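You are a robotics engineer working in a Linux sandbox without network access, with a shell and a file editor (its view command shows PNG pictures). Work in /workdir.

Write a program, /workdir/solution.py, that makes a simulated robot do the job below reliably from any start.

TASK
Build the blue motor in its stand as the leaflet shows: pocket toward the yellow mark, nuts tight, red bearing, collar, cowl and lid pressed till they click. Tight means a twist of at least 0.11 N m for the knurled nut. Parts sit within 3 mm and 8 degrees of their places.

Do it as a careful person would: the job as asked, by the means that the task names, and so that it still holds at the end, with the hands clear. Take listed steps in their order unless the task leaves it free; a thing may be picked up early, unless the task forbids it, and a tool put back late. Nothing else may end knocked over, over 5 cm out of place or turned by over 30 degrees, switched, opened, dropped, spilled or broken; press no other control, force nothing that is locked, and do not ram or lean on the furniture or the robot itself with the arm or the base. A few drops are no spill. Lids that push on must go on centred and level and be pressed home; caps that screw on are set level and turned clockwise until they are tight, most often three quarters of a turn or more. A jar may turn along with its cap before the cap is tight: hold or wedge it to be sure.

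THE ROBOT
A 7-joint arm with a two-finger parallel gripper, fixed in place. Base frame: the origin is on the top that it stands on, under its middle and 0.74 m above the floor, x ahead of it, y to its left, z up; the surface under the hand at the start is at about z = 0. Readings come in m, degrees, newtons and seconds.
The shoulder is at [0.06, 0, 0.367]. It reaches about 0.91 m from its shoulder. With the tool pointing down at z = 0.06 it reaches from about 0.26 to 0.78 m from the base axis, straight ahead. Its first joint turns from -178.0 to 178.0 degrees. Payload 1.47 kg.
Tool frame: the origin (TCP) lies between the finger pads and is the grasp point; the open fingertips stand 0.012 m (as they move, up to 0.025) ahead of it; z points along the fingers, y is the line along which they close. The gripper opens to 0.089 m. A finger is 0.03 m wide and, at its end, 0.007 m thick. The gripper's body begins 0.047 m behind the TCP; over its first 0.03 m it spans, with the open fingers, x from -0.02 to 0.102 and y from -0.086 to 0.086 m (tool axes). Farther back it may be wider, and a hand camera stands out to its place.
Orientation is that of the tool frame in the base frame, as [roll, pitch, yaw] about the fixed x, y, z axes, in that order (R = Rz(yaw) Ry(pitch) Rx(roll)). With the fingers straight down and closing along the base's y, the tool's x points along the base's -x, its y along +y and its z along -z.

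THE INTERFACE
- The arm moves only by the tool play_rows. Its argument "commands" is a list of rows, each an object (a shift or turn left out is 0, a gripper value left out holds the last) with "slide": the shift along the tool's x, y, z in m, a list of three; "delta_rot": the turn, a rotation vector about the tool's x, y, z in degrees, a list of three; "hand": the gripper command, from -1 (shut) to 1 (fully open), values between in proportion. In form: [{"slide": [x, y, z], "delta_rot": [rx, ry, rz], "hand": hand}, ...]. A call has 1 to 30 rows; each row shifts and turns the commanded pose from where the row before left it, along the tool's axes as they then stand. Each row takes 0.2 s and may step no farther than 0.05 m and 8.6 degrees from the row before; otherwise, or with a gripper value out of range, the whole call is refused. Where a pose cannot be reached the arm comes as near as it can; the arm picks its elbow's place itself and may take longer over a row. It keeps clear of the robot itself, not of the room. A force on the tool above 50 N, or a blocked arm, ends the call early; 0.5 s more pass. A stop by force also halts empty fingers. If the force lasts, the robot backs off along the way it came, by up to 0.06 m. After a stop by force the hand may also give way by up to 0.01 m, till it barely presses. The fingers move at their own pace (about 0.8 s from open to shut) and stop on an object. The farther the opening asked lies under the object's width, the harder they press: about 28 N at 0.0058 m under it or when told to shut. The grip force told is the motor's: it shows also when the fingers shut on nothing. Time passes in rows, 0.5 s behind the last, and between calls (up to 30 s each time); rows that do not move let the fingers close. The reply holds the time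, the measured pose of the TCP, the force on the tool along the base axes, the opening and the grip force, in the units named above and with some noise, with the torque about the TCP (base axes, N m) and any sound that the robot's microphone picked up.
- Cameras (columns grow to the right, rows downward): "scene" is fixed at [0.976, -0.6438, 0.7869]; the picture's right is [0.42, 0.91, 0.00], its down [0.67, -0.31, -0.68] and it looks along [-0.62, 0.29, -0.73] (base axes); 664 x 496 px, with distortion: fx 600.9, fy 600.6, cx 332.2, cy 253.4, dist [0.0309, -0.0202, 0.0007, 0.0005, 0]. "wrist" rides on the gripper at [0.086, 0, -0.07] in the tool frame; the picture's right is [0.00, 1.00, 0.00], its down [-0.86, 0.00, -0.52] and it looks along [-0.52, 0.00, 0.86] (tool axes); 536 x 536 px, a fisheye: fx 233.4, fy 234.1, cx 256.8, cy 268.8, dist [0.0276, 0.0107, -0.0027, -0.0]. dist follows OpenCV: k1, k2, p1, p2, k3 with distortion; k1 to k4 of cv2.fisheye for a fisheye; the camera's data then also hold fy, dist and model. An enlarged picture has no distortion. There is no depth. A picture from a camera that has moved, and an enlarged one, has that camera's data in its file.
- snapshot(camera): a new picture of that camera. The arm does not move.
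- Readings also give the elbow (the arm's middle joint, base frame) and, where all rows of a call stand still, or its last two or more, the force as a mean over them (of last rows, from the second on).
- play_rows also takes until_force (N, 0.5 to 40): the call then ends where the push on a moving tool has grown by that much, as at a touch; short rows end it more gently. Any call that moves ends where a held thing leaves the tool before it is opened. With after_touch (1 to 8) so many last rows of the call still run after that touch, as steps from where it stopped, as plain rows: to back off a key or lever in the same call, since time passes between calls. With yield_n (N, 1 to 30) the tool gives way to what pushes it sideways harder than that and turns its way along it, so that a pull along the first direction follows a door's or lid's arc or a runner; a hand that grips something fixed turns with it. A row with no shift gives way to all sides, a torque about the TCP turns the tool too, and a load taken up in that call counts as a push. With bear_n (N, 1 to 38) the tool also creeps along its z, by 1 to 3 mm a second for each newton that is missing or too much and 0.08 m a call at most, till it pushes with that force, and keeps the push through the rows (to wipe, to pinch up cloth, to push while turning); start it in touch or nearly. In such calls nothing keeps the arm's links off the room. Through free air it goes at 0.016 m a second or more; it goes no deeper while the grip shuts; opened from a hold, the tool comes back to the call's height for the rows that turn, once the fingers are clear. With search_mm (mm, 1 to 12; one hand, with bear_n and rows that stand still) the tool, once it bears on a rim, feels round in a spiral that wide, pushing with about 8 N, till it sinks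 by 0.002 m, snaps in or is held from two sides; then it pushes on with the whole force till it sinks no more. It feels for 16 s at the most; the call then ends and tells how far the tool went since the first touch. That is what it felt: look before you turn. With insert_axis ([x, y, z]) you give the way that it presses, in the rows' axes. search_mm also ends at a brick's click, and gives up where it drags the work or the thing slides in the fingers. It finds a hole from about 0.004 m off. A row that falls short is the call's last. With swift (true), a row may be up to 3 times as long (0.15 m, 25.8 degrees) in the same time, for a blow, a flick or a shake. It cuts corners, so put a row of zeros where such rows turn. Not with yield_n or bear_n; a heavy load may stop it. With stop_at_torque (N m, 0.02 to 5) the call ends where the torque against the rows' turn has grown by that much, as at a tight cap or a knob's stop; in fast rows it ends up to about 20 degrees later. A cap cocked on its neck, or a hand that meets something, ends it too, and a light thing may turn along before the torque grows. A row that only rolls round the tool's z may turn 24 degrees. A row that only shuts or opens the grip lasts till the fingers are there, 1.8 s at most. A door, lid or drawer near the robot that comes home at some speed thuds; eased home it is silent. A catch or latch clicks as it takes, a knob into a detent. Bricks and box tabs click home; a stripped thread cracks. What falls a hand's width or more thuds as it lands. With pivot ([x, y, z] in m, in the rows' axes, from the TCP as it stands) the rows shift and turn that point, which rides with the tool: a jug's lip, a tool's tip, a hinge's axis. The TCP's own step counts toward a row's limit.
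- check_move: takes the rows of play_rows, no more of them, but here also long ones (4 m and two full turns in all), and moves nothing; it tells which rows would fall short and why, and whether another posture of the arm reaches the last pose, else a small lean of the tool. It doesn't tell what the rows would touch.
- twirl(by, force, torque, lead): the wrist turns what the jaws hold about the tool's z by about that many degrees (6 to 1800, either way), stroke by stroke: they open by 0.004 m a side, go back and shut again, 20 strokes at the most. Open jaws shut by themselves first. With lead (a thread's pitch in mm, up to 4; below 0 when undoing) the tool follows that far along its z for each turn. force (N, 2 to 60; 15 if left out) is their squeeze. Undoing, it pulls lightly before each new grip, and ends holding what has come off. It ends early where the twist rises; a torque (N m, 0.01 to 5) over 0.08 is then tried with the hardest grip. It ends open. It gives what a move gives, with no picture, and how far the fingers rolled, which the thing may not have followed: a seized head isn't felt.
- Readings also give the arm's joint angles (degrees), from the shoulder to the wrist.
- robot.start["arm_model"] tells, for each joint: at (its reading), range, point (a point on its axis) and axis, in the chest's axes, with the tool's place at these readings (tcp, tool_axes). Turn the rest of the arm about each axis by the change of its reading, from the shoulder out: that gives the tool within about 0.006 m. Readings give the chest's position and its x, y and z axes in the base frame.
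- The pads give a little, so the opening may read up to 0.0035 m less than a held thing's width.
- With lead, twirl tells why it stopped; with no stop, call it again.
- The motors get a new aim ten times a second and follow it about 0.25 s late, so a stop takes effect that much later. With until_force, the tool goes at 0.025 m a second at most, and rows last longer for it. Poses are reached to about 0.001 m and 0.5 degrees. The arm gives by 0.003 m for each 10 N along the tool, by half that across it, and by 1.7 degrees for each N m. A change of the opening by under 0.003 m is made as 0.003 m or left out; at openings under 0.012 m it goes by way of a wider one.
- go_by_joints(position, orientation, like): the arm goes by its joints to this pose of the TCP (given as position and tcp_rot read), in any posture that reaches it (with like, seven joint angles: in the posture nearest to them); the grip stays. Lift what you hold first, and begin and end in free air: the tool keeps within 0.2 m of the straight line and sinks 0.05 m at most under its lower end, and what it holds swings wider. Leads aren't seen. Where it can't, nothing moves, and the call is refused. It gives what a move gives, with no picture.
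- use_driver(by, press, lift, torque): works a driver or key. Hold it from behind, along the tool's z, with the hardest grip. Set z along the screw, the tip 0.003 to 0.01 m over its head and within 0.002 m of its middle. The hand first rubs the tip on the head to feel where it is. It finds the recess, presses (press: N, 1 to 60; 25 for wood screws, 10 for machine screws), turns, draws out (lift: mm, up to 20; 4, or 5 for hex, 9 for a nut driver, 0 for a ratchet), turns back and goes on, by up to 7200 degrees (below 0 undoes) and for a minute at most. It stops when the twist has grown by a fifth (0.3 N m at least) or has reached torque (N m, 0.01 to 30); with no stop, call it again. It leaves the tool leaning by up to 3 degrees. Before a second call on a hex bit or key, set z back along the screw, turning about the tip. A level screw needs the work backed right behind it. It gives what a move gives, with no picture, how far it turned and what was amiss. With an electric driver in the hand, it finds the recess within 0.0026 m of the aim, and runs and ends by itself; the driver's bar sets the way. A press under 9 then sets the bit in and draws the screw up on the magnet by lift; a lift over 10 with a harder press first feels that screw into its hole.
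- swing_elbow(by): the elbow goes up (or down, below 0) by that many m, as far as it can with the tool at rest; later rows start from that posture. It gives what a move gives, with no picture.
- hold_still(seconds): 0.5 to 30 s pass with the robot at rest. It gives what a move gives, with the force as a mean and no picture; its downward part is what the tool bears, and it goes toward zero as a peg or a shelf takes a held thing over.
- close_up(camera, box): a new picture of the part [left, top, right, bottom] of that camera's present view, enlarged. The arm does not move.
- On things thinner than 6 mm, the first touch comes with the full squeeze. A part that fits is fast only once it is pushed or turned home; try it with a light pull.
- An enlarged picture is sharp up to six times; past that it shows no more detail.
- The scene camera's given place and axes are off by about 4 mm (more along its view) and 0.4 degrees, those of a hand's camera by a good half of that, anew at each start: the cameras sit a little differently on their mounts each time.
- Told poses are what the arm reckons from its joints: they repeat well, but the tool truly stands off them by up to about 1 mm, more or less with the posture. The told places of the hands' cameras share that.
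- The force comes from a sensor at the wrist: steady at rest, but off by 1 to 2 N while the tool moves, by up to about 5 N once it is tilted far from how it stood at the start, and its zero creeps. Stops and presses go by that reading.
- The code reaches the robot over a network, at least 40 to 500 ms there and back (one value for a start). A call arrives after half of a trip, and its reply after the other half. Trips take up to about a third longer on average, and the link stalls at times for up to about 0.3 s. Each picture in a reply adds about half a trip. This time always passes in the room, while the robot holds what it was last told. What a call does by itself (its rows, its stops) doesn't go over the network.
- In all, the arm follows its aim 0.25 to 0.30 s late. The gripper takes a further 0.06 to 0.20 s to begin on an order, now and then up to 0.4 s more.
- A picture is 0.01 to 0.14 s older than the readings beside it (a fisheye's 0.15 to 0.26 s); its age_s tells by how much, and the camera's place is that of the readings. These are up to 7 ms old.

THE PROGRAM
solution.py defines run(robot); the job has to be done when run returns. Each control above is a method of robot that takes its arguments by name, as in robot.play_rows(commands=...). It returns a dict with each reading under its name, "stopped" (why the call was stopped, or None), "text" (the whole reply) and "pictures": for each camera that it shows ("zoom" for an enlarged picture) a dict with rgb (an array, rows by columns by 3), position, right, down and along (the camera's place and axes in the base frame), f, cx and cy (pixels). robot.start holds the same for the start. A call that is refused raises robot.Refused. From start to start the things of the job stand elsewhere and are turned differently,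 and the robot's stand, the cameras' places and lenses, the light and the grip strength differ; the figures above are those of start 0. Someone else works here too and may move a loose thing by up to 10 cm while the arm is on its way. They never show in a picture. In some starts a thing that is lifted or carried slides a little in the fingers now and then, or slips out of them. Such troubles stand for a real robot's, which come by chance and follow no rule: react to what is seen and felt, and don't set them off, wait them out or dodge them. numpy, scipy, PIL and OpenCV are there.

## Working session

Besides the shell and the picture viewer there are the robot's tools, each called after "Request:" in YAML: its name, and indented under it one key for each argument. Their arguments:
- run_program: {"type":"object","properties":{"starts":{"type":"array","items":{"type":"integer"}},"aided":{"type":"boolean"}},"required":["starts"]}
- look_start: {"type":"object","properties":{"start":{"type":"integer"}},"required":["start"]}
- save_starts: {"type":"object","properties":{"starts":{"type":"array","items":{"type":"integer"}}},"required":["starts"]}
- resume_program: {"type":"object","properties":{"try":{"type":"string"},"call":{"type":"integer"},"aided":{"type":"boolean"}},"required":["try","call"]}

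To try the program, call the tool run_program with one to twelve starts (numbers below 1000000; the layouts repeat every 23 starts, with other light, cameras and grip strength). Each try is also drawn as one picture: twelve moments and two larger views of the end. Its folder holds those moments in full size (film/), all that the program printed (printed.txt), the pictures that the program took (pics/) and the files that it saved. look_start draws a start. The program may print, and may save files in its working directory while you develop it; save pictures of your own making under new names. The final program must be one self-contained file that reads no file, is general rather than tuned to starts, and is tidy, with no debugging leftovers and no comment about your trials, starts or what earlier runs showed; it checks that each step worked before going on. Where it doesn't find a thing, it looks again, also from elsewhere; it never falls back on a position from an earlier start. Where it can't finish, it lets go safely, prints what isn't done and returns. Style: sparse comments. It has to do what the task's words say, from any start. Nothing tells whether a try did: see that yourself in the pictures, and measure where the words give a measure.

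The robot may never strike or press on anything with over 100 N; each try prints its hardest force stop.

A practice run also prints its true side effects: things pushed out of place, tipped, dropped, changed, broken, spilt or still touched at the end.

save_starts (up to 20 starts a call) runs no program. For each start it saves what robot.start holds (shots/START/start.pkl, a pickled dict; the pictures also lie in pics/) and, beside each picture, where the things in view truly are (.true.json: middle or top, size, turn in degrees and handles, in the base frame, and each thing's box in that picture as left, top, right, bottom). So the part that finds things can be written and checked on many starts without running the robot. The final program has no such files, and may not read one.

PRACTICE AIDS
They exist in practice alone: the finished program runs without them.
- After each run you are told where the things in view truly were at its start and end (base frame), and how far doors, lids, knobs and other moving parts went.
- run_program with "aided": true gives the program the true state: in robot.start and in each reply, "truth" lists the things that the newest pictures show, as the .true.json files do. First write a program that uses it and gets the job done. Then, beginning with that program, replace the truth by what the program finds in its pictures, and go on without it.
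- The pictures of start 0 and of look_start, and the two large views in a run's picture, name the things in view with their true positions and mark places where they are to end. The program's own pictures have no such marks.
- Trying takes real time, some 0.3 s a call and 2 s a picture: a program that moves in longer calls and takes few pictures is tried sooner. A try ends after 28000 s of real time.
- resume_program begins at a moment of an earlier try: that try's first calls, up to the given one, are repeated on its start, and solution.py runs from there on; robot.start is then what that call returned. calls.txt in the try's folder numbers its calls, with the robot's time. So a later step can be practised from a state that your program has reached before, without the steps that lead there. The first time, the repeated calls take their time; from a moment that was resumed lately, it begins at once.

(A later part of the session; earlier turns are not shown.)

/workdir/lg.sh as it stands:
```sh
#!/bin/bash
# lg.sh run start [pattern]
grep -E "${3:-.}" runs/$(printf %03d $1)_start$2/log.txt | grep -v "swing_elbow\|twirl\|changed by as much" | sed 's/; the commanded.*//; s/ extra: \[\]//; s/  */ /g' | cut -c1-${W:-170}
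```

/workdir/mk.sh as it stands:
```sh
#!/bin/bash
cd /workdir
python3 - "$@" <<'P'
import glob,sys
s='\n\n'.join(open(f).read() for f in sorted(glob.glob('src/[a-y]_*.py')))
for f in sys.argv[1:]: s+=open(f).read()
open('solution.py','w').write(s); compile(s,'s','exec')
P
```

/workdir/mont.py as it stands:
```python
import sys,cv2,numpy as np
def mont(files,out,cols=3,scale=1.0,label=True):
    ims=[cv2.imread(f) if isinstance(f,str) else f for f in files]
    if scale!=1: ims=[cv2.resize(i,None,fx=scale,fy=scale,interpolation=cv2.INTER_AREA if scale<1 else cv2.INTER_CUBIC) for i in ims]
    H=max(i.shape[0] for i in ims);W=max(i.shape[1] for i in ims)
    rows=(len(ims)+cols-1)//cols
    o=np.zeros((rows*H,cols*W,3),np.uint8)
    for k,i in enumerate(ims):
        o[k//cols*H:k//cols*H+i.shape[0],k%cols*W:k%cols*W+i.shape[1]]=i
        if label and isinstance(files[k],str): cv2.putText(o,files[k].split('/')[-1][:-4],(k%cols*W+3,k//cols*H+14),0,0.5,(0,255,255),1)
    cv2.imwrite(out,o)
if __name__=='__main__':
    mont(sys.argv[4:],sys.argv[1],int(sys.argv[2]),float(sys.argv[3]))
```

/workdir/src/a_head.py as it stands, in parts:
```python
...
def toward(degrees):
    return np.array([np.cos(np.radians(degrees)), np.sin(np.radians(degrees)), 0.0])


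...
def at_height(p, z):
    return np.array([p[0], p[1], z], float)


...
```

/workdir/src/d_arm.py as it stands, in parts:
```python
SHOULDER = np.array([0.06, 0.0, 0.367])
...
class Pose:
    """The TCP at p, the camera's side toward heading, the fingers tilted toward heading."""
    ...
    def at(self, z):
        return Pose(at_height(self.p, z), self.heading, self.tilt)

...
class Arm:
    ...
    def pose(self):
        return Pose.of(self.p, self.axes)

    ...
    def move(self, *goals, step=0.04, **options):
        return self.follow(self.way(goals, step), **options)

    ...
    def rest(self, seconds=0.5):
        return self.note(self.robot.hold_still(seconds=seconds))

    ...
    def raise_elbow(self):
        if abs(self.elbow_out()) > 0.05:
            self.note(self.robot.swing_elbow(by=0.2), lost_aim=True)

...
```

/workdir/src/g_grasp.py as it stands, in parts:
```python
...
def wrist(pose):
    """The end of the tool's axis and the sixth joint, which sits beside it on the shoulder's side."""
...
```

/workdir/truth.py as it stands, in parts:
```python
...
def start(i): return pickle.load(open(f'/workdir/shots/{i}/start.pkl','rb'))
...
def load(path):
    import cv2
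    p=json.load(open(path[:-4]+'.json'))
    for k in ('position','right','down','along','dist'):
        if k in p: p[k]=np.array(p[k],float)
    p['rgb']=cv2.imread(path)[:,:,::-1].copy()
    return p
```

Request:
run_program:
  starts: [2,4,13,14,22,3,47,55,56,58,61,74]
  aided: true

```text
start 2: the program ran to its end; ended at 2136 s after 843 calls; force stops 0; side effects: none; picture: runs/027_start2/film.png
truly, at the start (base frame, m): drive end shield middle [0.271, -0.004, 0.04], turned -160.0 degrees; blue motor stator middle [0.427, 0.263, 0.025], turned -92.0 degrees; cage rotor middle [0.541, -0.052, 0.064], turned 136.0 degrees; bearing spacer middle [0.552, 0.05, 0.004], turned -159.0 degrees; green sealed bearing middle [0.795, 0.095, 0.004], turned 133.0 degrees; fan end shield middle [0.875, 0.134, 0.009], turned -105.0 degrees; cooling fan middle [0.809, -0.026, 0.006], turned 105.0 degrees; little yellow capacitor middle [0.429, 0.144, 0.022], turned 42.0 degrees; red sealed bearing middle [0.624, 0.238, 0.004], turned 63.0 degrees; knurled nut middle [0.272, 0.204, 0.007], turned -53.0 degrees; knurled nut middle [0.35, -0.049, 0.007], turned 79.0 degrees; knurled nut middle [0.712, -0.06, 0.007], turned -102.0 degrees; knurled nut middle [0.461, 0.024, 0.007], turned 55.0 degrees; fan collar middle [0.789, 0.051, 0.004], turned 69.0 degrees; blue fan cowl middle [0.655, 0.021, 0.018], turned 153.0 degrees; pocket lid middle [0.292, 0.137, 0.009], turned -21.0 degrees
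truly, at the end (base frame, m): drive end shield middle [0.55, 0.125, 0.08], turned -91.0 degrees; blue motor stator middle [0.55, 0.109, 0.074], turned 0.0 degrees; fan end shield middle [0.55, 0.126, 0.105], turned 179.0 degrees; cooling fan middle [0.55, 0.126, 0.121], turned 112.0 degrees; knurled nut middle [0.576, 0.098, 0.114], turned -129.0 degrees; knurled nut middle [0.524, 0.152, 0.114], turned 59.0 degrees; knurled nut middle [0.523, 0.099, 0.114], turned -175.0 degrees; knurled nut middle [0.577, 0.151, 0.114], turned 10.0 degrees; blue fan cowl middle [0.55, 0.126, 0.125], turned 152.0 degrees; pocket lid middle [0.55, 0.076, 0.092], turned -142.0 degrees; rotor rest middle [0.71, 0.185, 0.024], turned 0.0 degrees; leaflet middle [0.546, 0.433, 0.133], turned -7.0 degrees
built 16 calls 843 real 1493 cpu 69

start 4: the program ran to its end; ended at 156 s after 148 calls; force stops 0; side effects: motor front is still touched; picture: runs/027_start4/film.png
truly, at the start (base frame, m): drive end shield middle [0.422, 0.187, 0.04], turned 160.0 degrees; blue motor stator middle [0.183, 0.248, 0.025], turned 51.0 degrees; cage rotor middle [0.734, 0.526, 0.064], turned -83.0 degrees; bearing spacer middle [0.54, 0.534, 0.004], turned 85.0 degrees; green sealed bearing middle [0.269, 0.254, 0.004], turned -140.0 degrees; fan end shield middle [0.644, 0.469, 0.009], turned 179.0 degrees; cooling fan middle [0.314, 0.498, 0.006], turned 146.0 degrees; little yellow capacitor middle [0.278, 0.385, 0.022], turned 82.0 degrees; red sealed bearing middle [0.547, 0.248, 0.004], turned 107.0 degrees; knurled nut middle [0.205, 0.452, 0.007], turned 121.0 degrees; knurled nut middle [0.383, 0.081, 0.007], turned -142.0 degrees; knurled nut middle [0.497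, 0.228, 0.007], turned 65.0 degrees; knurled nut middle [0.307, 0.224, 0.007], turned -168.0 degrees; fan collar middle [0.599, 0.577, 0.004], turned -119.0 degrees; blue fan cowl middle [0.471, 0.389, 0.018], turned 69.0 degrees; pocket lid middle [0.472, 0.281, 0.009], turned -168.0 degrees
truly, at the end (base frame, m): drive end shield middle [0.535, 0.474, 0.239], turned -113.0 degrees; blue motor stator middle [0.183, 0.248, 0.025], turned 51.0 degrees; cage rotor middle [0.734, 0.526, 0.064], turned -83.0 degrees; bearing spacer middle [0.54, 0.534, 0.004], turned 85.0 degrees; green sealed bearing middle [0.269, 0.254, 0.004], turned -140.0 degrees; fan end shield middle [0.644, 0.469, 0.009], turned 179.0 degrees; cooling fan middle [0.314, 0.498, 0.006], turned 146.0 degrees; little yellow capacitor middle [0.278, 0.385, 0.022], turned 82.0 degrees; red sealed bearing middle [0.547, 0.248, 0.004], turned 107.0 degrees; knurled nut middle [0.205, 0.452, 0.007], turned 121.0 degrees; knurled nut middle [0.383, 0.081, 0.007], turned -142.0 degrees; knurled nut middle [0.497, 0.228, 0.007], turned 65.0 degrees; knurled nut middle [0.307, 0.224, 0.007], turned -168.0 degrees; fan collar middle [0.599, 0.577, 0.004], turned -119.0 degrees; blue fan cowl middle [0.471, 0.389, 0.018], turned 69.0 degrees; pocket lid middle [0.472, 0.281, 0.009], turned -168.0 degrees
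! Slipped drive end shield [ -45.9 -107.3   25.3]
Stopped: the drive end shield was not found. Not done: drive end shield, red bearing, stator, rotor, spacer, green bearing, fan end shield, knurled nut, fan, collar, cowl, capacitor, lid
built 0 calls 148 real 236 cpu 43

start 13: the program ran to its end; ended at 1866 s after 813 calls; force stops 0; side effects: none; picture: runs/027_start13/film.png
truly, at the start (base frame, m): drive end shield middle [0.158, -0.322, 0.04], turned -92.0 degrees; blue motor stator middle [0.171, -0.185, 0.025], turned 12.0 degrees; cage rotor middle [0.717, -0.206, 0.064], turned -93.0 degrees; bearing spacer middle [0.281, -0.142, 0.004], turned -53.0 degrees; green sealed bearing middle [0.531, -0.305, 0.004], turned 123.0 degrees; fan end shield middle [0.452, -0.027, 0.009], turned 0.0 degrees; cooling fan middle [0.341, -0.189, 0.006], turned 143.0 degrees; little yellow capacitor middle [0.3, -0.294, 0.022], turned -87.0 degrees; red sealed bearing middle [0.219, -0.038, 0.004], turned -41.0 degrees; knurled nut middle [0.358, -0.123, 0.007], turned 128.0 degrees; knurled nut middle [0.329, -0.068, 0.007], turned 167.0 degrees; knurled nut middle [0.526, -0.216, 0.007], turned 145.0 degrees; knurled nut middle [0.739, -0.357, 0.007], turned -109.0 degrees; fan collar middle [0.49, -0.254, 0.004], turned 120.0 degrees; blue fan cowl middle [0.747, -0.29, 0.018], turned -164.0 degrees; pocket lid middle [0.314, -0.024, 0.009], turned 6.0 degrees
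truly, at the end (base frame, m): drive end shield middle [0.451, -0.174, 0.08], turned -90.0 degrees; blue motor stator middle [0.45, -0.191, 0.074], turned -2.0 degrees; fan end shield middle [0.451, -0.174, 0.105], turned -1.0 degrees; cooling fan middle [0.451, -0.174, 0.121], turned -172.0 degrees; knurled nut middle [0.477, -0.148, 0.114], turned 167.0 degrees; knurled nut middle [0.424, -0.148, 0.114], turned -171.0 degrees; knurled nut middle [0.424, -0.201, 0.114], turned 154.0 degrees; knurled nut middle [0.477, -0.201, 0.114], turned -108.0 degrees; blue fan cowl middle [0.451, -0.174, 0.125], turned -141.0 degrees; pocket lid middle [0.449, -0.223, 0.092], turned -80.0 degrees; rotor rest middle [0.61, -0.115, 0.024], turned 0.0 degrees; leaflet middle [0.53, 0.136, 0.133], turned 0.0 degrees
built 16 calls 813 real 1365 cpu 66

start 14: the program ran to its end; ended at 1657 s after 727 calls; force stops 0; side effects: none; picture: runs/027_start14/film.png
truly, at the start (base frame, m): drive end shield middle [0.328, -0.132, 0.04], turned -48.0 degrees; blue motor stator middle [0.11, -0.18, 0.025], turned 146.0 degrees; cage rotor middle [0.658, 0.011, 0.064], turned -19.0 degrees; bearing spacer middle [0.419, -0.244, 0.004], turned -42.0 degrees; green sealed bearing middle [0.227, -0.157, 0.004], turned 144.0 degrees; fan end shield middle [0.684, -0.296, 0.009], turned -176.0 degrees; cooling fan middle [0.678, -0.168, 0.006], turned 10.0 degrees; little yellow capacitor middle [0.192, -0.015, 0.022], turned 172.0 degrees; red sealed bearing middle [0.524, -0.03, 0.004], turned -108.0 degrees; knurled nut middle [0.288, -0.006, 0.007], turned 64.0 degrees; knurled nut middle [0.208, -0.243, 0.007], turned -171.0 degrees; knurled nut middle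 [0.379, -0.226, 0.007], turned -152.0 degrees; knurled nut middle [0.445, -0.285, 0.007], turned -94.0 degrees; fan collar middle [0.429, -0.321, 0.004], turned -103.0 degrees; blue fan cowl middle [0.825, -0.265, 0.018], turned 110.0 degrees; pocket lid middle [0.544, -0.23, 0.009], turned -128.0 degrees
truly, at the end (base frame, m): drive end shield middle [0.45, -0.124, 0.08], turned -90.0 degrees; blue motor stator middle [0.45, -0.141, 0.074], turned -1.0 degrees; fan end shield middle [0.451, -0.124, 0.105], turned 179.0 degrees; cooling fan middle [0.451, -0.124, 0.121], turned 25.0 degrees; knurled nut middle [0.424, -0.098, 0.114], turned 36.0 degrees; knurled nut middle [0.477, -0.151, 0.114], turned -143.0 degrees; knurled nut middle [0.477, -0.098, 0.114], turned -160.0 degrees; knurled nut middle [0.424, -0.151, 0.114], turned -76.0 degrees; blue fan cowl middle [0.451, -0.124, 0.125], turned 129.0 degrees; pocket lid middle [0.45, -0.173, 0.092], turned 169.0 degrees; rotor rest middle [0.61, -0.065, 0.024], turned 0.0 degrees; leaflet middle [0.413, 0.178, 0.133], turned -5.0 degrees
built 16 calls 727 real 1174 cpu 37

start 22: the program ran to its end; ended at 1958 s after 879 calls; force stops 0; side effects: none; picture: runs/027_start22/film.png
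truly, at the start (base frame, m): drive end shield middle [0.338, 0.093, 0.04], turned 102.0 degrees; blue motor stator middle [0.161, 0.292, 0.025], turned -119.0 degrees; cage rotor middle [0.593, 0.484, 0.064], turned -50.0 degrees; bearing spacer middle [0.381, 0.449, 0.004], turned -28.0 degrees; green sealed bearing middle [0.31, 0.426, 0.004], turned 146.0 degrees; fan end shield middle [0.522, 0.35, 0.009], turned 42.0 degrees; cooling fan middle [0.56, 0.562, 0.006], turned 137.0 degrees; little yellow capacitor middle [0.259, 0.322, 0.022], turned -133.0 degrees; red sealed bearing middle [0.191, 0.105, 0.004], turned -72.0 degrees; knurled nut middle [0.59, 0.38, 0.007], turned -32.0 degrees; knurled nut middle [0.3, 0.234, 0.007], turned -19.0 degrees; knurled nut middle [0.53, 0.462, 0.007], turned -130.0 degrees; knurled nut middle [0.419, 0.394, 0.007], turned 3.0 degrees; fan collar middle [0.482, 0.574, 0.004], turned 139.0 degrees; blue fan cowl middle [0.708, 0.458, 0.018], turned -161.0 degrees; pocket lid middle [0.202, 0.194, 0.009], turned -89.0 degrees
truly, at the end (base frame, m): drive end shield middle [0.372, 0.336, 0.08], turned 135.0 degrees; blue motor stator middle [0.383, 0.324, 0.074], turned 43.0 degrees; fan end shield middle [0.372, 0.337, 0.105], turned 45.0 degrees; cooling fan middle [0.372, 0.336, 0.121], turned 134.0 degrees; knurled nut middle [0.409, 0.336, 0.114], turned -44.0 degrees; knurled nut middle [0.372, 0.373, 0.114], turned -38.0 degrees; knurled nut middle [0.334, 0.336, 0.114], turned -168.0 degrees; knurled nut middle [0.372, 0.298, 0.114], turned -10.0 degrees; blue fan cowl middle [0.372, 0.337, 0.125], turned -151.0 degrees; pocket lid middle [0.405, 0.301, 0.092], turned -158.0 degrees; rotor rest middle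 [0.442, 0.491, 0.024], turned 45.0 degrees; leaflet middle [0.186, 0.583, 0.133], turned 46.0 degrees
! Slipped knurled nut [-114.4  -18.8   45.5]
built 16 calls 879 real 1386 cpu 70

start 3: the program ran to its end; ended at 1757 s after 785 calls; force stops 0; side effects: none; picture: runs/027_start3/film.png
truly, at the start (base frame, m): drive end shield middle [-0.007, -0.348, 0.04], turned -79.0 degrees; blue motor stator middle [0.091, -0.186, 0.025], turned 123.0 degrees; cage rotor middle [0.373, -0.363, 0.064], turned -163.0 degrees; bearing spacer middle [0.209, -0.302, 0.004], turned 49.0 degrees; green sealed bearing middle [0.228, -0.341, 0.004], turned 50.0 degrees; fan end shield middle [0.209, -0.636, 0.009], turned -132.0 degrees; cooling fan middle [0.238, -0.543, 0.006], turned 37.0 degrees; little yellow capacitor middle [0.168, -0.233, 0.022], turned 5.0 degrees; red sealed bearing middle [0.135, -0.556, 0.004], turned 114.0 degrees; knurled nut middle [0.019, -0.527, 0.007], turned -86.0 degrees; knurled nut middle [0.103, -0.514, 0.007], turned -41.0 degrees; knurled nut middle [0.452, -0.7, 0.007], turned 25.0 degrees; knurled nut middle [0.104, -0.596, 0.007], turned -151.0 degrees; fan collar middle [0.268, -0.323, 0.004], turned 144.0 degrees; blue fan cowl middle [0.408, -0.595, 0.018], turned 55.0 degrees; pocket lid middle [0.244, -0.255, 0.009], turned 65.0 degrees
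truly, at the end (base frame, m): drive end shield middle [0.159, -0.407, 0.08], turned -45.0 degrees; blue motor stator middle [0.147, -0.418, 0.074], turned -46.0 degrees; fan end shield middle [0.159, -0.407, 0.105], turned -136.0 degrees; cooling fan middle [0.159, -0.407, 0.121], turned 73.0 degrees; knurled nut middle [0.122, -0.407, 0.114], turned -48.0 degrees; knurled nut middle [0.196, -0.407, 0.114], turned -59.0 degrees; knurled nut middle [0.159, -0.444, 0.114], turned 12.0 degrees; knurled nut middle [0.159, -0.369, 0.114], turned -165.0 degrees; blue fan cowl middle [0.159, -0.407, 0.125], turned 71.0 degrees; pocket lid middle [0.124, -0.441, 0.092], turned -16.0 degrees; rotor rest middle [0.315, -0.477, 0.024], turned -45.0 degrees; leaflet middle [0.392, -0.139, 0.133], turned -45.0 degrees
! Blocked collar [  0.2  -3.2 143. ]
! Slipped capacitor [-80.1  92.1  37.8]
built 16 calls 785 real 1301 cpu 46

start 47: the program ran to its end; ended at 1874 s after 791 calls; force stops 0; side effects: none; picture: runs/027_start47/film.png
truly, at the start (base frame, m): drive end shield middle [0.248, 0.329, 0.04], turned -115.0 degrees; blue motor stator middle [0.382, -0.002, 0.025], turned -70.0 degrees; cage rotor middle [0.535, 0.299, 0.064], turned -135.0 degrees; bearing spacer middle [0.415, 0.51, 0.004], turned 18.0 degrees; green sealed bearing middle [0.586, 0.249, 0.004], turned 111.0 degrees; fan end shield middle [0.674, 0.287, 0.009], turned 154.0 degrees; cooling fan middle [0.639, 0.411, 0.006], turned 28.0 degrees; little yellow capacitor middle [0.299, 0.231, 0.022], turned -153.0 degrees; red sealed bearing middle [0.474, 0.079, 0.004], turned 107.0 degrees; knurled nut middle [0.399, 0.182, 0.007], turned -144.0 degrees; knurled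 nut middle [0.419, 0.132, 0.007], turned 115.0 degrees; knurled nut middle [0.553, 0.148, 0.007], turned 109.0 degrees; knurled nut middle [0.596, 0.374, 0.007], turned -155.0 degrees; fan collar middle [0.489, 0.197, 0.004], turned 4.0 degrees; blue fan cowl middle [0.749, 0.368, 0.018], turned 97.0 degrees; pocket lid middle [0.421, 0.394, 0.009], turned 56.0 degrees
truly, at the end (base frame, m): drive end shield middle [0.442, 0.266, 0.08], turned -135.0 degrees; blue motor stator middle [0.454, 0.255, 0.074], turned 45.0 degrees; fan end shield middle [0.442, 0.267, 0.105], turned 135.0 degrees; cooling fan middle [0.442, 0.266, 0.121], turned 38.0 degrees; knurled nut middle [0.442, 0.303, 0.114], turned -159.0 degrees; knurled nut middle [0.442, 0.228, 0.114], turned 122.0 degrees; knurled nut middle [0.405, 0.266, 0.114], turned 108.0 degrees; knurled nut middle [0.479, 0.266, 0.114], turned -173.0 degrees; blue fan cowl middle [0.442, 0.267, 0.125], turned 115.0 degrees; pocket lid middle [0.477, 0.232, 0.092], turned -72.0 degrees; rotor rest middle [0.513, 0.421, 0.024], turned 45.0 degrees; leaflet middle [0.191, 0.492, 0.133], turned 45.0 degrees
built 16 calls 791 real 1261 cpu 44

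start 55: the program ran to its end; ended at 19 s after 15 calls; force stops 0; side effects: none; picture: runs/027_start55/film.png
truly, at the start (base frame, m): drive end shield middle [0.209, -0.246, 0.04], turned 144.0 degrees; blue motor stator middle [0.38, -0.263, 0.025], turned -180.0 degrees; cage rotor middle [0.471, -0.282, 0.064], turned 0.0 degrees; bearing spacer middle [0.637, -0.255, 0.004], turned -103.0 degrees; green sealed bearing middle [0.456, -0.209, 0.004], turned 103.0 degrees; fan end shield middle [0.766, -0.27, 0.009], turned 53.0 degrees; cooling fan middle [0.825, -0.042, 0.006], turned 162.0 degrees; little yellow capacitor middle [0.311, -0.146, 0.022], turned 3.0 degrees; red sealed bearing middle [0.49, 0.025, 0.004], turned -6.0 degrees; knurled nut middle [0.347, 0.06, 0.007], turned 54.0 degrees; knurled nut middle [0.495, -0.214, 0.007], turned 86.0 degrees; knurled nut middle [0.398, -0.106, 0.007], turned -119.0 degrees; knurled nut middle [0.606, -0.308, 0.007], turned 160.0 degrees; fan collar middle [0.548, -0.28, 0.004], turned -3.0 degrees; blue fan cowl middle [0.631, -0.183, 0.018], turned 176.0 degrees; pocket lid middle [0.399, 0.003, 0.009], turned 43.0 degrees
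truly, at the end (base frame, m): drive end shield middle [0.209, -0.246, 0.04], turned 144.0 degrees; blue motor stator middle [0.38, -0.263, 0.025], turned -180.0 degrees; cage rotor middle [0.471, -0.282, 0.064], turned 0.0 degrees; bearing spacer middle [0.637, -0.255, 0.004], turned -103.0 degrees; green sealed bearing middle [0.456, -0.209, 0.004], turned 103.0 degrees; fan end shield middle [0.766, -0.27, 0.009], turned 53.0 degrees; cooling fan middle [0.825, -0.042, 0.006], turned 162.0 degrees; little yellow capacitor middle [0.311, -0.146, 0.022], turned 3.0 degrees; red sealed bearing middle [0.49, 0.025, 0.004], turned -6.0 degrees; knurled nut middle [0.347, 0.06, 0.007], turned 54.0 degrees; knurled nut middle [0.495, -0.214, 0.007], turned 86.0 degrees; knurled nut middle [0.398, -0.106, 0.007], turned -119.0 degrees; knurled nut middle [0.606, -0.308, 0.007], turned 160.0 degrees; fan collar middle [0.548, -0.28, 0.004], turned -3.0 degrees; blue fan cowl middle [0.631, -0.183, 0.018], turned 176.0 degrees; pocket lid middle [0.399, 0.003, 0.009], turned 43.0 degrees
! Blocked None None
! Blocked None None
! Blocked None None
! Blocked None None
! Blocked None None
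! Blocked None None
Stopped: the arm was stopped: out of reach. Not done: drive end shield, red bearing, stator, rotor, spacer, green bearing, fan end shield, knurled nut, fan, collar, cowl, capacitor, lid
built 0 calls 15 real 8 cpu 1

start 56: the program ran to its end; ended at 1757 s after 736 calls; force stops 0; side effects: none; picture: runs/027_start56/film.png
truly, at the start (base frame, m): drive end shield middle [0.244, -0.387, 0.04], turned 150.0 degrees; blue motor stator middle [0.127, -0.331, 0.025], turned -87.0 degrees; cage rotor middle [0.426, -0.212, 0.064], turned -37.0 degrees; bearing spacer middle [0.404, -0.508, 0.004], turned 40.0 degrees; green sealed bearing middle [0.434, -0.474, 0.004], turned 70.0 degrees; fan end shield middle [0.658, -0.528, 0.009], turned 62.0 degrees; cooling fan middle [0.543, -0.607, 0.006], turned -75.0 degrees; little yellow capacitor middle [0.402, -0.404, 0.022], turned 146.0 degrees; red sealed bearing middle [0.343, -0.175, 0.004], turned 92.0 degrees; knurled nut middle [0.295, -0.154, 0.007], turned -138.0 degrees; knurled nut middle [0.397, -0.256, 0.007], turned 45.0 degrees; knurled nut middle [0.193, -0.264, 0.007], turned -47.0 degrees; knurled nut middle [0.286, -0.456, 0.007], turned -57.0 degrees; fan collar middle [0.579, -0.408, 0.004], turned 63.0 degrees; blue fan cowl middle [0.32, -0.52, 0.018], turned 79.0 degrees; pocket lid middle [0.232, -0.286, 0.009], turned 153.0 degrees
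truly, at the end (base frame, m): drive end shield middle [0.336, -0.301, 0.08], turned 135.0 degrees; blue motor stator middle [0.323, -0.311, 0.074], turned -51.0 degrees; fan end shield middle [0.337, -0.301, 0.105], turned 44.0 degrees; cooling fan middle [0.336, -0.301, 0.121], turned -70.0 degrees; knurled nut middle [0.299, -0.3, 0.114], turned -157.0 degrees; knurled nut middle [0.336, -0.263, 0.114], turned 3.0 degrees; knurled nut middle [0.374, -0.301, 0.114], turned -84.0 degrees; knurled nut middle [0.336, -0.338, 0.114], turned -67.0 degrees; blue fan cowl middle [0.337, -0.301, 0.125], turned 98.0 degrees; pocket lid middle [0.298, -0.332, 0.093], turned 108.0 degrees; rotor rest middle [0.491, -0.371, 0.024], turned -45.0 degrees; leaflet middle [0.616, -0.109, 0.133], turned -45.0 degrees
built 16 calls 736 real 1351 cpu 67

start 58: the program ran to its end; ended at 1671 s after 737 calls; force stops 0; side effects: none; picture: runs/027_start58/film.png
truly, at the start (base frame, m): drive end shield middle [0.335, 0.336, 0.04], turned 43.0 degrees; blue motor stator middle [0.227, 0.241, 0.025], turned -38.0 degrees; cage rotor middle [0.437, 0.685, 0.064], turned 29.0 degrees; bearing spacer middle [0.471, 0.49, 0.004], turned 1.0 degrees; green sealed bearing middle [0.236, 0.6, 0.004], turned -132.0 degrees; fan end shield middle [0.415, 0.376, 0.009], turned -52.0 degrees; cooling fan middle [0.602, 0.531, 0.006], turned -44.0 degrees; little yellow capacitor middle [0.031, 0.434, 0.022], turned 10.0 degrees; red sealed bearing middle [0.392, 0.537, 0.004], turned 11.0 degrees; knurled nut middle [0.178, 0.505, 0.007], turned -173.0 degrees; knurled nut middle [0.57, 0.485, 0.007], turned 62.0 degrees; knurled nut middle [0.19, 0.319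, 0.007], turned 35.0 degrees; knurled nut middle [0.242, 0.39, 0.007], turned 160.0 degrees; fan collar middle [0.461, 0.339, 0.004], turned 142.0 degrees; blue fan cowl middle [0.532, 0.58, 0.018], turned 146.0 degrees; pocket lid middle [0.176, 0.372, 0.009], turned 101.0 degrees
truly, at the end (base frame, m): drive end shield middle [0.3, 0.478, 0.08], turned 45.0 degrees; blue motor stator middle [0.312, 0.467, 0.074], turned 46.0 degrees; fan end shield middle [0.3, 0.479, 0.105], turned 45.0 degrees; cooling fan middle [0.3, 0.478, 0.121], turned -42.0 degrees; knurled nut middle [0.3, 0.44, 0.114], turned 141.0 degrees; knurled nut middle [0.338, 0.478, 0.114], turned 36.0 degrees; knurled nut middle [0.263, 0.478, 0.114], turned -12.0 degrees; knurled nut middle [0.3, 0.515, 0.114], turned 150.0 degrees; blue fan cowl middle [0.3, 0.479, 0.125], turned 141.0 degrees; pocket lid middle [0.336, 0.444, 0.092], turned -17.0 degrees; rotor rest middle [0.371, 0.633, 0.024], turned 45.0 degrees; leaflet middle [-0.011, 0.611, 0.133], turned 48.0 degrees
built 16 calls 737 real 1191 cpu 38

start 61: the program ran to its end; ended at 1891 s after 798 calls; force stops 0; side effects: none; picture: runs/027_start61/film.png
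truly, at the start (base frame, m): drive end shield middle [0.172, -0.39, 0.04], turned -82.0 degrees; blue motor stator middle [0.273, -0.306, 0.025], turned -93.0 degrees; cage rotor middle [0.49, -0.154, 0.064], turned -152.0 degrees; bearing spacer middle [0.52, -0.302, 0.004], turned 56.0 degrees; green sealed bearing middle [0.442, -0.342, 0.004], turned -39.0 degrees; fan end shield middle [0.726, -0.219, 0.009], turned -171.0 degrees; cooling fan middle [0.359, -0.205, 0.006], turned 179.0 degrees; little yellow capacitor middle [0.299, -0.143, 0.022], turned 123.0 degrees; red sealed bearing middle [0.545, -0.352, 0.004], turned -46.0 degrees; knurled nut middle [0.08, -0.328, 0.007], turned 51.0 degrees; knurled nut middle [0.492, -0.427, 0.007], turned -87.0 degrees; knurled nut middle [0.617, -0.269, 0.007], turned -141.0 degrees; knurled nut middle [0.199, -0.215, 0.007], turned 40.0 degrees; fan collar middle [0.714, -0.322, 0.004], turned -100.0 degrees; blue fan cowl middle [0.803, -0.318, 0.018], turned 137.0 degrees; pocket lid middle [0.532, -0.053, 0.009], turned -145.0 degrees
truly, at the end (base frame, m): drive end shield middle [0.451, -0.224, 0.08], turned -90.0 degrees; blue motor stator middle [0.451, -0.241, 0.074], turned 0.0 degrees; fan end shield middle [0.451, -0.224, 0.105], turned 180.0 degrees; cooling fan middle [0.451, -0.224, 0.121], turned -147.0 degrees; knurled nut middle [0.477, -0.251, 0.114], turned 105.0 degrees; knurled nut middle [0.424, -0.251, 0.114], turned -39.0 degrees; knurled nut middle [0.477, -0.198, 0.114], turned -166.0 degrees; knurled nut middle [0.424, -0.198, 0.114], turned 70.0 degrees; blue fan cowl middle [0.451, -0.224, 0.125], turned 162.0 degrees; pocket lid middle [0.451, -0.273, 0.092], turned 126.0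 degrees; rotor rest middle [0.61, -0.165, 0.024], turned 0.0 degrees; leaflet middle [0.476, 0.106, 0.133], turned -6.0 degrees
! Slipped cowl [336.5 -88.6  25.5]
built 16 calls 798 real 1327 cpu 49

start 74: the program ran to its end; ended at 2115 s after 802 calls; force stops 0; side effects: none; picture: runs/027_start74/film.png
truly, at the start (base frame, m): drive end shield middle [0.369, -0.338, 0.04], turned -38.0 degrees; blue motor stator middle [0.234, -0.317, 0.025], turned 85.0 degrees; cage rotor middle [0.339, -0.152, 0.064], turned -6.0 degrees; bearing spacer middle [0.597, -0.277, 0.004], turned -138.0 degrees; green sealed bearing middle [0.769, -0.179, 0.004], turned 89.0 degrees; fan end shield middle [0.722, -0.373, 0.009], turned 177.0 degrees; cooling fan middle [0.661, -0.269, 0.006], turned -165.0 degrees; little yellow capacitor middle [0.327, -0.255, 0.022], turned 59.0 degrees; red sealed bearing middle [0.56, -0.075, 0.004], turned 79.0 degrees; knurled nut middle [0.076, -0.316, 0.007], turned 156.0 degrees; knurled nut middle [0.228, -0.163, 0.007], turned 155.0 degrees; knurled nut middle [0.514, -0.349, 0.007], turned -121.0 degrees; knurled nut middle [0.243, -0.427, 0.007], turned -40.0 degrees; fan collar middle [0.372, -0.222, 0.004], turned -26.0 degrees; blue fan cowl middle [0.839, -0.244, 0.018], turned 27.0 degrees; pocket lid middle [0.529, -0.128, 0.009], turned 115.0 degrees
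truly, at the end (base frame, m): drive end shield middle [0.45, -0.225, 0.08], turned 0.0 degrees; blue motor stator middle [0.45, -0.241, 0.074], turned 0.0 degrees; fan end shield middle [0.451, -0.224, 0.105], turned 180.0 degrees; cooling fan middle [0.45, -0.225, 0.121], turned -141.0 degrees; knurled nut middle [0.477, -0.251, 0.114], turned -139.0 degrees; knurled nut middle [0.424, -0.251, 0.114], turned 180.0 degrees; knurled nut middle [0.477, -0.198, 0.114], turned -126.0 degrees; knurled nut middle [0.424, -0.198, 0.114], turned 3.0 degrees; blue fan cowl middle [0.451, -0.224, 0.125], turned 42.0 degrees; pocket lid middle [0.45, -0.273, 0.092], turned 1.0 degrees; rotor rest middle [0.61, -0.165, 0.024], turned 0.0 degrees; leaflet middle [0.544, 0.077, 0.133], turned 1.0 degrees
! Slipped knurled nut [-133.3 -143.    25.1]
built 16 calls 802 real 1451 cpu 67
```

```bash
cd /workdir && echo "--4"; W=220 ./lg.sh 27 4 | head -16; echo "--55"; W=420 ./lg.sh 27 55 | head -4; cat runs/027_start55/calls.txt | head -8; echo "--56"; ./lg.sh 27 56 "stator|survey"; echo "--3";  ./lg.sh 27 3 | grep -B12 -A12 "TROUBLE Blocked"
```

```text
--4
[34] sweep [-260. -0. 0.]
[43] sweep [20. 0. 0.]
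[52] sweep [300. 0. 0.]
[52] survey [372.5 336.3 0. ] 45.0 mount [ 0.7 1.8 4.7 -3.8 2.2 -0.2] knurl:0.98 knurl:0.91 green:0.83 drive:0.94 stato:0.73 red b:1.00 knurl:0.98 rotor:0.98 capac:0.97 cowl:0.96 fan:0.77 knurl:0.69 lid:0.51 colla:1.00 f
[57] measure drive end shield [ -69.7 -141. 0. ] 0.96 TRUE [ -70.6 -140.6 40. ] z[0.0, 0.079] tilt0 yaw160.0
[67] lift drive end shield [ -69.7 -141.1 0. ] cost 0.0 tilt 0 roll -2 w 79.6 [ 0.1 0. 73.1] 
[68] * play_rows {} stopped in row 9: the held thing left the tool
[68] TROUBLE Slipped('a part slipped out of the fingers') drive end shield [ -45.9 -107.3 25.3]
[76] sweep [ -45.9 -107.3 0. ]
[76] after TRUE [ -95.3 -129.9 267. ] z[0.223, 0.311] tilt6 yaw164.0
[84] sweep [-260. 100. 0.]
[91] sweep [ 20. 100. 0.]
[98] sweep [300. 100. 0.]
[105] sweep [-260. -120. 0.]
[112] sweep [ 20. -120. 0.]
[119] sweep [ 300. -120. 0.]
--55
[2] * play_rows {} out of reach, approached as far as the arm can: row 10 (row 10: the arm would meet the robot's body; short by 0.0 m and 4.0 degrees)
[2] TROUBLE Blocked('the arm was stopped: out of reach') None None
[2] after None
[4] * play_rows {} out of reach, approached as far as the arm can: row 3 (row 3: joint 2, 7 at its end (1 is at the shoulder); short by 0.0 m and 8.0 degrees)
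1 1.5 s swing_elbow
2 4.1 s play_rows
3 5.2 s swing_elbow
4 6.4 s play_rows
5 7.5 s swing_elbow
6 8.7 s play_rows
7 9.7 s swing_elbow
8 10.9 s play_rows
--56
[47] survey [ 335.6 -302.3 0. ] -44.9 mount [-0.4 0. 1.7 0.8 -2.1 -3.2] red b:1.00 knurl:0.86 stato:0.64 lid:0.62 knurl:0.64 rotor:1.00 cowl:0.98 space:0.97 drive:0.96 ca
[158] measure stator [-115. -157.1 0. ] 0.88 TRUE [-127.5 -167.6 25. ] z[0.0, 0.05] tilt0 yaw-87.0
[170] lift stator [-115. -157.1 0. ] cost 0.2 tilt 0 roll -11 w 62.0 [-0.4 -0. 54.9] 
[186] locate stator [ 0.3 -0.7 49. ] yaw 0.3 q 0.87 TRUE [ -0.7 -15.8 74. ] z[0.049, 0.099] tilt0 yaw-45.0
[186] DONE stator t 287 shaft 
--3
[570] measure collar [ 17.8 136.5 0. ] 1.00 TRUE [ 18.7 136.4 4. ] z[0.0, 0.008] tilt0 yaw144.0
[579] lift collar [ 17.8 136.4 0. ] cost 0.0 tilt 0 roll 0 w 14.9 [ 0.8 0. 27.1] 
[582] in hand colla d [1.1 1.2 0. ] q 0.62 [ 0.2 -0.3 152.9] w 14.9 cam [-2.2 0.4 -0. ] TRUE [ 0.2 -0.7 155. ] z[0.15, 0.159] tilt3 yaw157.0
[585] bear 5 yield_n foot [ 1.3 -0.7 130.6] w 14.9 [-1.17, -0.58, 3.34]
[586] bear 8 search_mm foot [ 0.8 -2.2 130.2] w 14.9 [-0.96, 0.91, 7.3]
[587] bear 5 yield_n foot [ 0.4 -2.1 130.2] w 14.9 [0.97, 0.82, 5.19]
[594] bear 5 yield_n foot [ 1.3 -1.4 130.1] w 14.9 [-1.19, -0.59, 3.18]
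[595] bear 8 search_mm foot [ -0.6 -2.3 130.2] w 14.9 [-0.48, 0.19, 7.18]
[596] bear 5 yield_n foot [ -0.7 -2.2 130.3] w 14.9 [2.31, -1.09, 4.84]
[603] bear 5 yield_n foot [ 0.9 -0.6 130.3] w 14.9 [-1.28, -0.87, 3.27]
[604] bear 8 search_mm foot [ 1.3 -2.3 130.3] w 14.9 [-1.26, 0.04, 7.32]
[605] bear 5 yield_n foot [ 1.5 -2.3 130.3] w 14.9 [-0.16, 1.12, 5.26]
[606] TROUBLE Blocked('the collar does not go into its place') collar [ 0.2 -3.2 143. ]
[611] set_down [119.9 -30.7 0. ]
[611] after TRUE [ 0.2 -0.7 155. ] z[0.15, 0.159] tilt3 yaw157.0
[616] measure collar [118.8 -29.5 0. ] 1.00 TRUE [119.7 -29.8 4. ] z[0.0, 0.008] tilt0 yaw161.0
[625] lift collar [118.8 -29.6 0. ] cost 0.0 tilt 0 roll 0 w 14.9 [ 0.2 0. 26.9] 
[628] in hand colla d [-0.5 1.4 0. ] q 0.65 [ -0.5 -0.8 152.7] w 14.9 cam [-1.9 0.3 -0.2] TRUE [ 0.2 -0.7 157. ] z[0.153, 0.161] tilt0 yaw-171.0
[631] bear 5 yield_n foot [ 1.1 -1. 128.3] w 14.9 [-1.74, -0.92, 2.89]
[639] bear 4 yield_n tips [ 1.4 -1.2 136.1] w 8.1 [-1.63, -0.52, 2.72]
[640] bear 15 yield_n tips [ 1.8 -1.3 135.8] w 8.1 [-2.87, 3.17, 14.2]
[641] bear 20 yield_n tips [ 1.8 -1.6 135.9] w 8.4 [-3.69, 5.41, 19.71]
[642] * play_rows {'bear_n': 25, 'yield_n': 8} mean force: [-3.96, 6.9, 24.42] | heard: snap
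[642] bear 25 yield_n tips [ 2. -1.3 135.1] w 8.1 [-3.96, 6.9, 24.42]
[646] locate collar [ -0.2 -0.5 127. ] yaw -0.0 q 0.94 TRUE [ 0.9 -0. 131. ] z[0.127, 0.135] tilt0 yaw-171.0
```

```bash
cd /workdir && ls runs/027_start4/film runs/027_start4/pics | head -60 | tr '\n' ' '; grep -h "in hand" runs/027_start56/log.txt | cut -c1-120
```

```text
runs/027_start4/film: 00_0s.png 01_12s.png 02_26s.png 03_40s.png 04_58s.png 05_73s.png 06_78s.png 07_95s.png 08_109s.png 09_123s.png 10_144s.png 11_156s.png  runs/027_start4/pics: 000_scene.json 000_scene.png 000_wrist.json 000_wrist.png 005_wrist.json 005_wrist.png 006_zoom.json 006_zoom.png 010_zoom.json 010_zoom.png 013_zoom.json 013_zoom.png 017_zoom.json 017_zoom.png 020_zoom.json 020_zoom.png 025_zoom.json 025_zoom.png 028_zoom.json 028_zoom.png 033_zoom.json 033_zoom.png 034_zoom.json 034_zoom.png 035_zoom.json 035_zoom.png 036_zoom.json 036_zoom.png 037_zoom.json 037_zoom.png 038_zoom.json 038_zoom.png 039_wrist.json 039_wrist.png 043_zoom.json 043_zoom.png 044_zoom.json 044_zoom.png 045_zoom.json 045_zoom.png 046_zoom.json 046_zoom.png 047_zoom.json 047_zoom.png 048_zoom.json [105]   in hand drive d [ 0.4  1.1 -0. ] q 0.88 [ 0.8  0.7 64.5] w 79.6 cam [ 0.5  2.2 -0.4] TRUE [ -0.7   1.2 104. ] z[
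[129]   in hand red b d [ 0.1  1.5 -0. ] q 0.78 [  0.2  -0.6 133.6] w 26.0 cam [-0.2  2.8 -0.4] TRUE [ -1.4  -0.9 137. ]
[174]   in hand stato d [-1.4  1.5 -0. ] q 0.62 [  0.1  -0.5 134.2] w 62.0 cam [-0.4  3.   0.1] TRUE [ -2.1 -17.2 159. ]
[203]   in hand rotor d [ 0.3  1.3 -0. ] q 0.60 [  1.2  -0.4 133.8] w 7.6 cam [-0.3  2.8  0. ] TRUE [  0.8  -0.2 198. ] 
[229]   in hand space d [-1.3  1.9  0. ] q 0.68 [  1.1   0.1 153.4] w 14.8 cam [-0.4  2.9 -0.2] TRUE [ -0.7  -0.2 157. ]
[257]   in hand green d [-0.5  1.6 -0. ] q 0.77 [  0.   -0.1 153.4] w 21.6 cam [-0.7  2.8 -0.1] TRUE [ -1.4  -0.9 157. ]
[310]   in hand fan e d [1.8 2.9 0. ] q 0.40 [  0.4  -0.6 152.7] w 64.0 cam [-0.3  3.  -0.5] TRUE [ -1.4  -0.9 157. ] z[
[348]   in hand knurl d [-1.   1.8  0. ] q 1.00 [ 26.8  25.9 153. ] w 16.0 cam [-0.5  3.  -0.5] TRUE [ 25.6  25.9 160. ]
[401]   in hand knurl d [0.8 1.7 0. ] q 1.00 [-26.8 -28.3 153.1] w 16.0 cam [-0.1  2.9 -0.2] TRUE [-27.6 -28.5 160. ] z[
[450]   in hand knurl d [0.4 1.5 0. ] q 1.00 [-26.   25.7 152.3] w 15.6 cam [-0.4  2.7 -0.3] TRUE [-26.8  26.  159. ] z[
[508]   in hand knurl d [-0.7  1.3 -0. ] q 0.95 [ 27.  -27.8 152.4] w 16.0 cam [-0.2  2.6 -0.2] TRUE [ 25.5 -27.9 160. ]
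[583]   in hand fan d [ 0.1  1.6 -0. ] q 0.87 [  0.9  -0.7 153.3] w 42.4 cam [-0.6  2.7 -0.4] TRUE [  0.   -0.9 159. ] z
[610]   in hand colla d [-0.1  1.8  0. ] q 0.75 [  0.   -0.2 152.2] w 14.8 cam [-0.4  3.1 -0.1] TRUE [ -0.7  -0.2 156. ]
[651]   in hand cowl d [-0.7  1.9 -0. ] q 0.90 [  1.3  -0.2 153.6] w 56.8 cam [-0.8  3.1 -0.2] TRUE [ -0.7  -0.2 171. ] 
[685]   in hand capac d [ 1.6 -0.1 -0. ] q 0.78 [  0.1 -49.9 158.7] w 21.6 cam [ 0.5  1.2 -0.2] TRUE [ -0.7 -49.7 180. ]
[715]   in hand lid d [-0.5 -0.1  0. ] q 0.97 [ -4.7 -49.2 158.2] w 30.0 cam [ 0.6  1.2 -0.5] TRUE [ -5.7 -47.6 167. ] z
```

```bash
cd /workdir && python3 -c "
import cv2
from mont import mont
mont([cv2.imread('runs/027_start4/film/'+f) for f in ('05_73s.png','06_78s.png','07_95s.png')]+[cv2.imread(sorted(__import__('glob').glob('runs/027_start4/pics/*wrist.png'))[-1])],'v/a.png',2,0.8)"; sed -n 60,72p runs/027_start4/calls.txt; python3 -c "
import pickle;s=pickle.load(open('shots/9/start.pkl','rb'));print(s['position'],s['joint angles'],s['elbow'])"
cat > exp5.py <<'P'


def run(robot):
    import pickle
    a=Arm(robot); out=[]
    def rec():
        a.rest(); r=robot.snapshot(camera='wrist'); p=r['pictures']['wrist']
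        out.append((r['position'],r['tcp_rot'],r['joint angles'],{k:p[k] for k in('position','right','down','along')}))
    rec(); a.raise_elbow(); a.move(a.pose.at(0.3))
    for az,r,z in ((0,0.45,0.3),(0,0.45,0.19),(0,0.65,0.19),(-40,0.45,0.19),(-40,0.3,0.25)):
        for roll in (-110,-55,0,55,110):
            a.move(Pose(at_height(SHOULDER+r*toward(az),z),az+roll)); rec()
        a.raise_elbow()
    pickle.dump(out,open('cam.pkl','wb'))
P
./mk.sh exp5.py
```

```text
60 65.3 s play_rows
61 66.3 s play_rows
62 67.4 s hold_still
63 67.5 s close_up
64 68.4 s play_rows
65 72.9 s play_rows
66 74.7 s play_rows
67 75.9 s hold_still
68 78.2 s play_rows
69 79.5 s play_rows
70 81.2 s play_rows
71 82.2 s hold_still
72 82.3 s close_up
[0.4451, -0.1273, 0.2929] [-106.4, -51.9, 71.9, 129.4, 49.9, 78.3, 122.2] [0.1701, 0.197, 0.5612]
```

View /workdir/v/a.png

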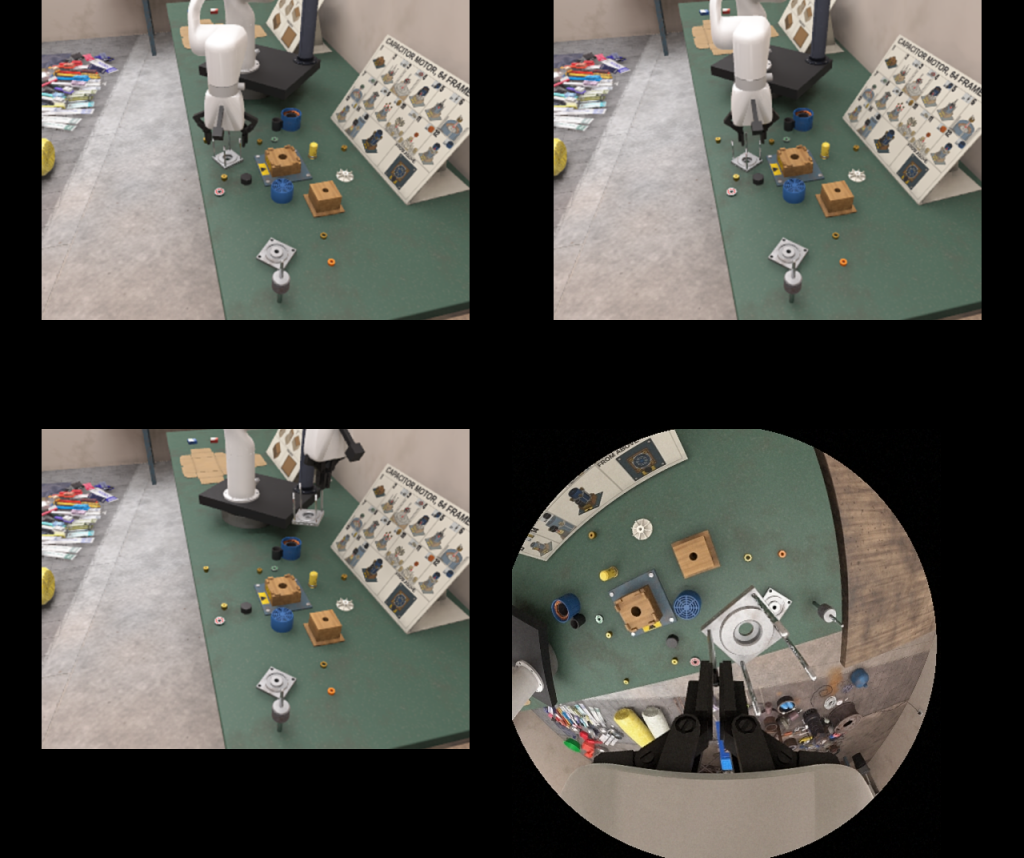

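Request:
run_program:
  starts: [56]
  aided: true

```text
start 56: the program crashed; ended at 1 s after 2 calls; force stops 0; side effects: none; picture: runs/028_start56/film.png
truly, at the start (base frame, m): drive end shield middle [0.244, -0.387, 0.04], turned 150.0 degrees; blue motor stator middle [0.127, -0.331, 0.025], turned -87.0 degrees; cage rotor middle [0.426, -0.212, 0.064], turned -37.0 degrees; bearing spacer middle [0.404, -0.508, 0.004], turned 40.0 degrees; green sealed bearing middle [0.434, -0.474, 0.004], turned 70.0 degrees; fan end shield middle [0.658, -0.528, 0.009], turned 62.0 degrees; cooling fan middle [0.543, -0.607, 0.006], turned -75.0 degrees; little yellow capacitor middle [0.402, -0.404, 0.022], turned 146.0 degrees; red sealed bearing middle [0.343, -0.175, 0.004], turned 92.0 degrees; knurled nut middle [0.295, -0.154, 0.007], turned -138.0 degrees; knurled nut middle [0.397, -0.256, 0.007], turned 45.0 degrees; knurled nut middle [0.193, -0.264, 0.007], turned -47.0 degrees; knurled nut middle [0.286, -0.456, 0.007], turned -57.0 degrees; fan collar middle [0.579, -0.408, 0.004], turned 63.0 degrees; blue fan cowl middle [0.32, -0.52, 0.018], turned 79.0 degrees; pocket lid middle [0.232, -0.286, 0.009], turned 153.0 degrees
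truly, at the end (base frame, m): drive end shield middle [0.244, -0.387, 0.04], turned 150.0 degrees; blue motor stator middle [0.127, -0.331, 0.025], turned -87.0 degrees; cage rotor middle [0.426, -0.212, 0.064], turned -37.0 degrees; bearing spacer middle [0.404, -0.508, 0.004], turned 40.0 degrees; green sealed bearing middle [0.434, -0.474, 0.004], turned 70.0 degrees; fan end shield middle [0.658, -0.528, 0.009], turned 62.0 degrees; cooling fan middle [0.543, -0.607, 0.006], turned -75.0 degrees; little yellow capacitor middle [0.402, -0.404, 0.022], turned 146.0 degrees; red sealed bearing middle [0.343, -0.175, 0.004], turned 92.0 degrees; knurled nut middle [0.295, -0.154, 0.007], turned -138.0 degrees; knurled nut middle [0.397, -0.256, 0.007], turned 45.0 degrees; knurled nut middle [0.193, -0.264, 0.007], turned -47.0 degrees; knurled nut middle [0.286, -0.456, 0.007], turned -57.0 degrees; fan collar middle [0.579, -0.408, 0.004], turned 63.0 degrees; blue fan cowl middle [0.32, -0.52, 0.018], turned 79.0 degrees; pocket lid middle [0.232, -0.286, 0.009], turned 153.0 degrees
Traceback (most recent call last):
  File "solution.py", line 1454, in run
    rec(); a.raise_elbow(); a.move(a.pose.at(0.3))
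    ~~~^^
  File "solution.py", line 1453, in rec
    out.append((r['position'],r['tcp_rot'],r['joint angles'],{k:p[k] for k in('position','right','down','along')}))
                ~^^^^^^^^^^^^
KeyError: 'position'
```

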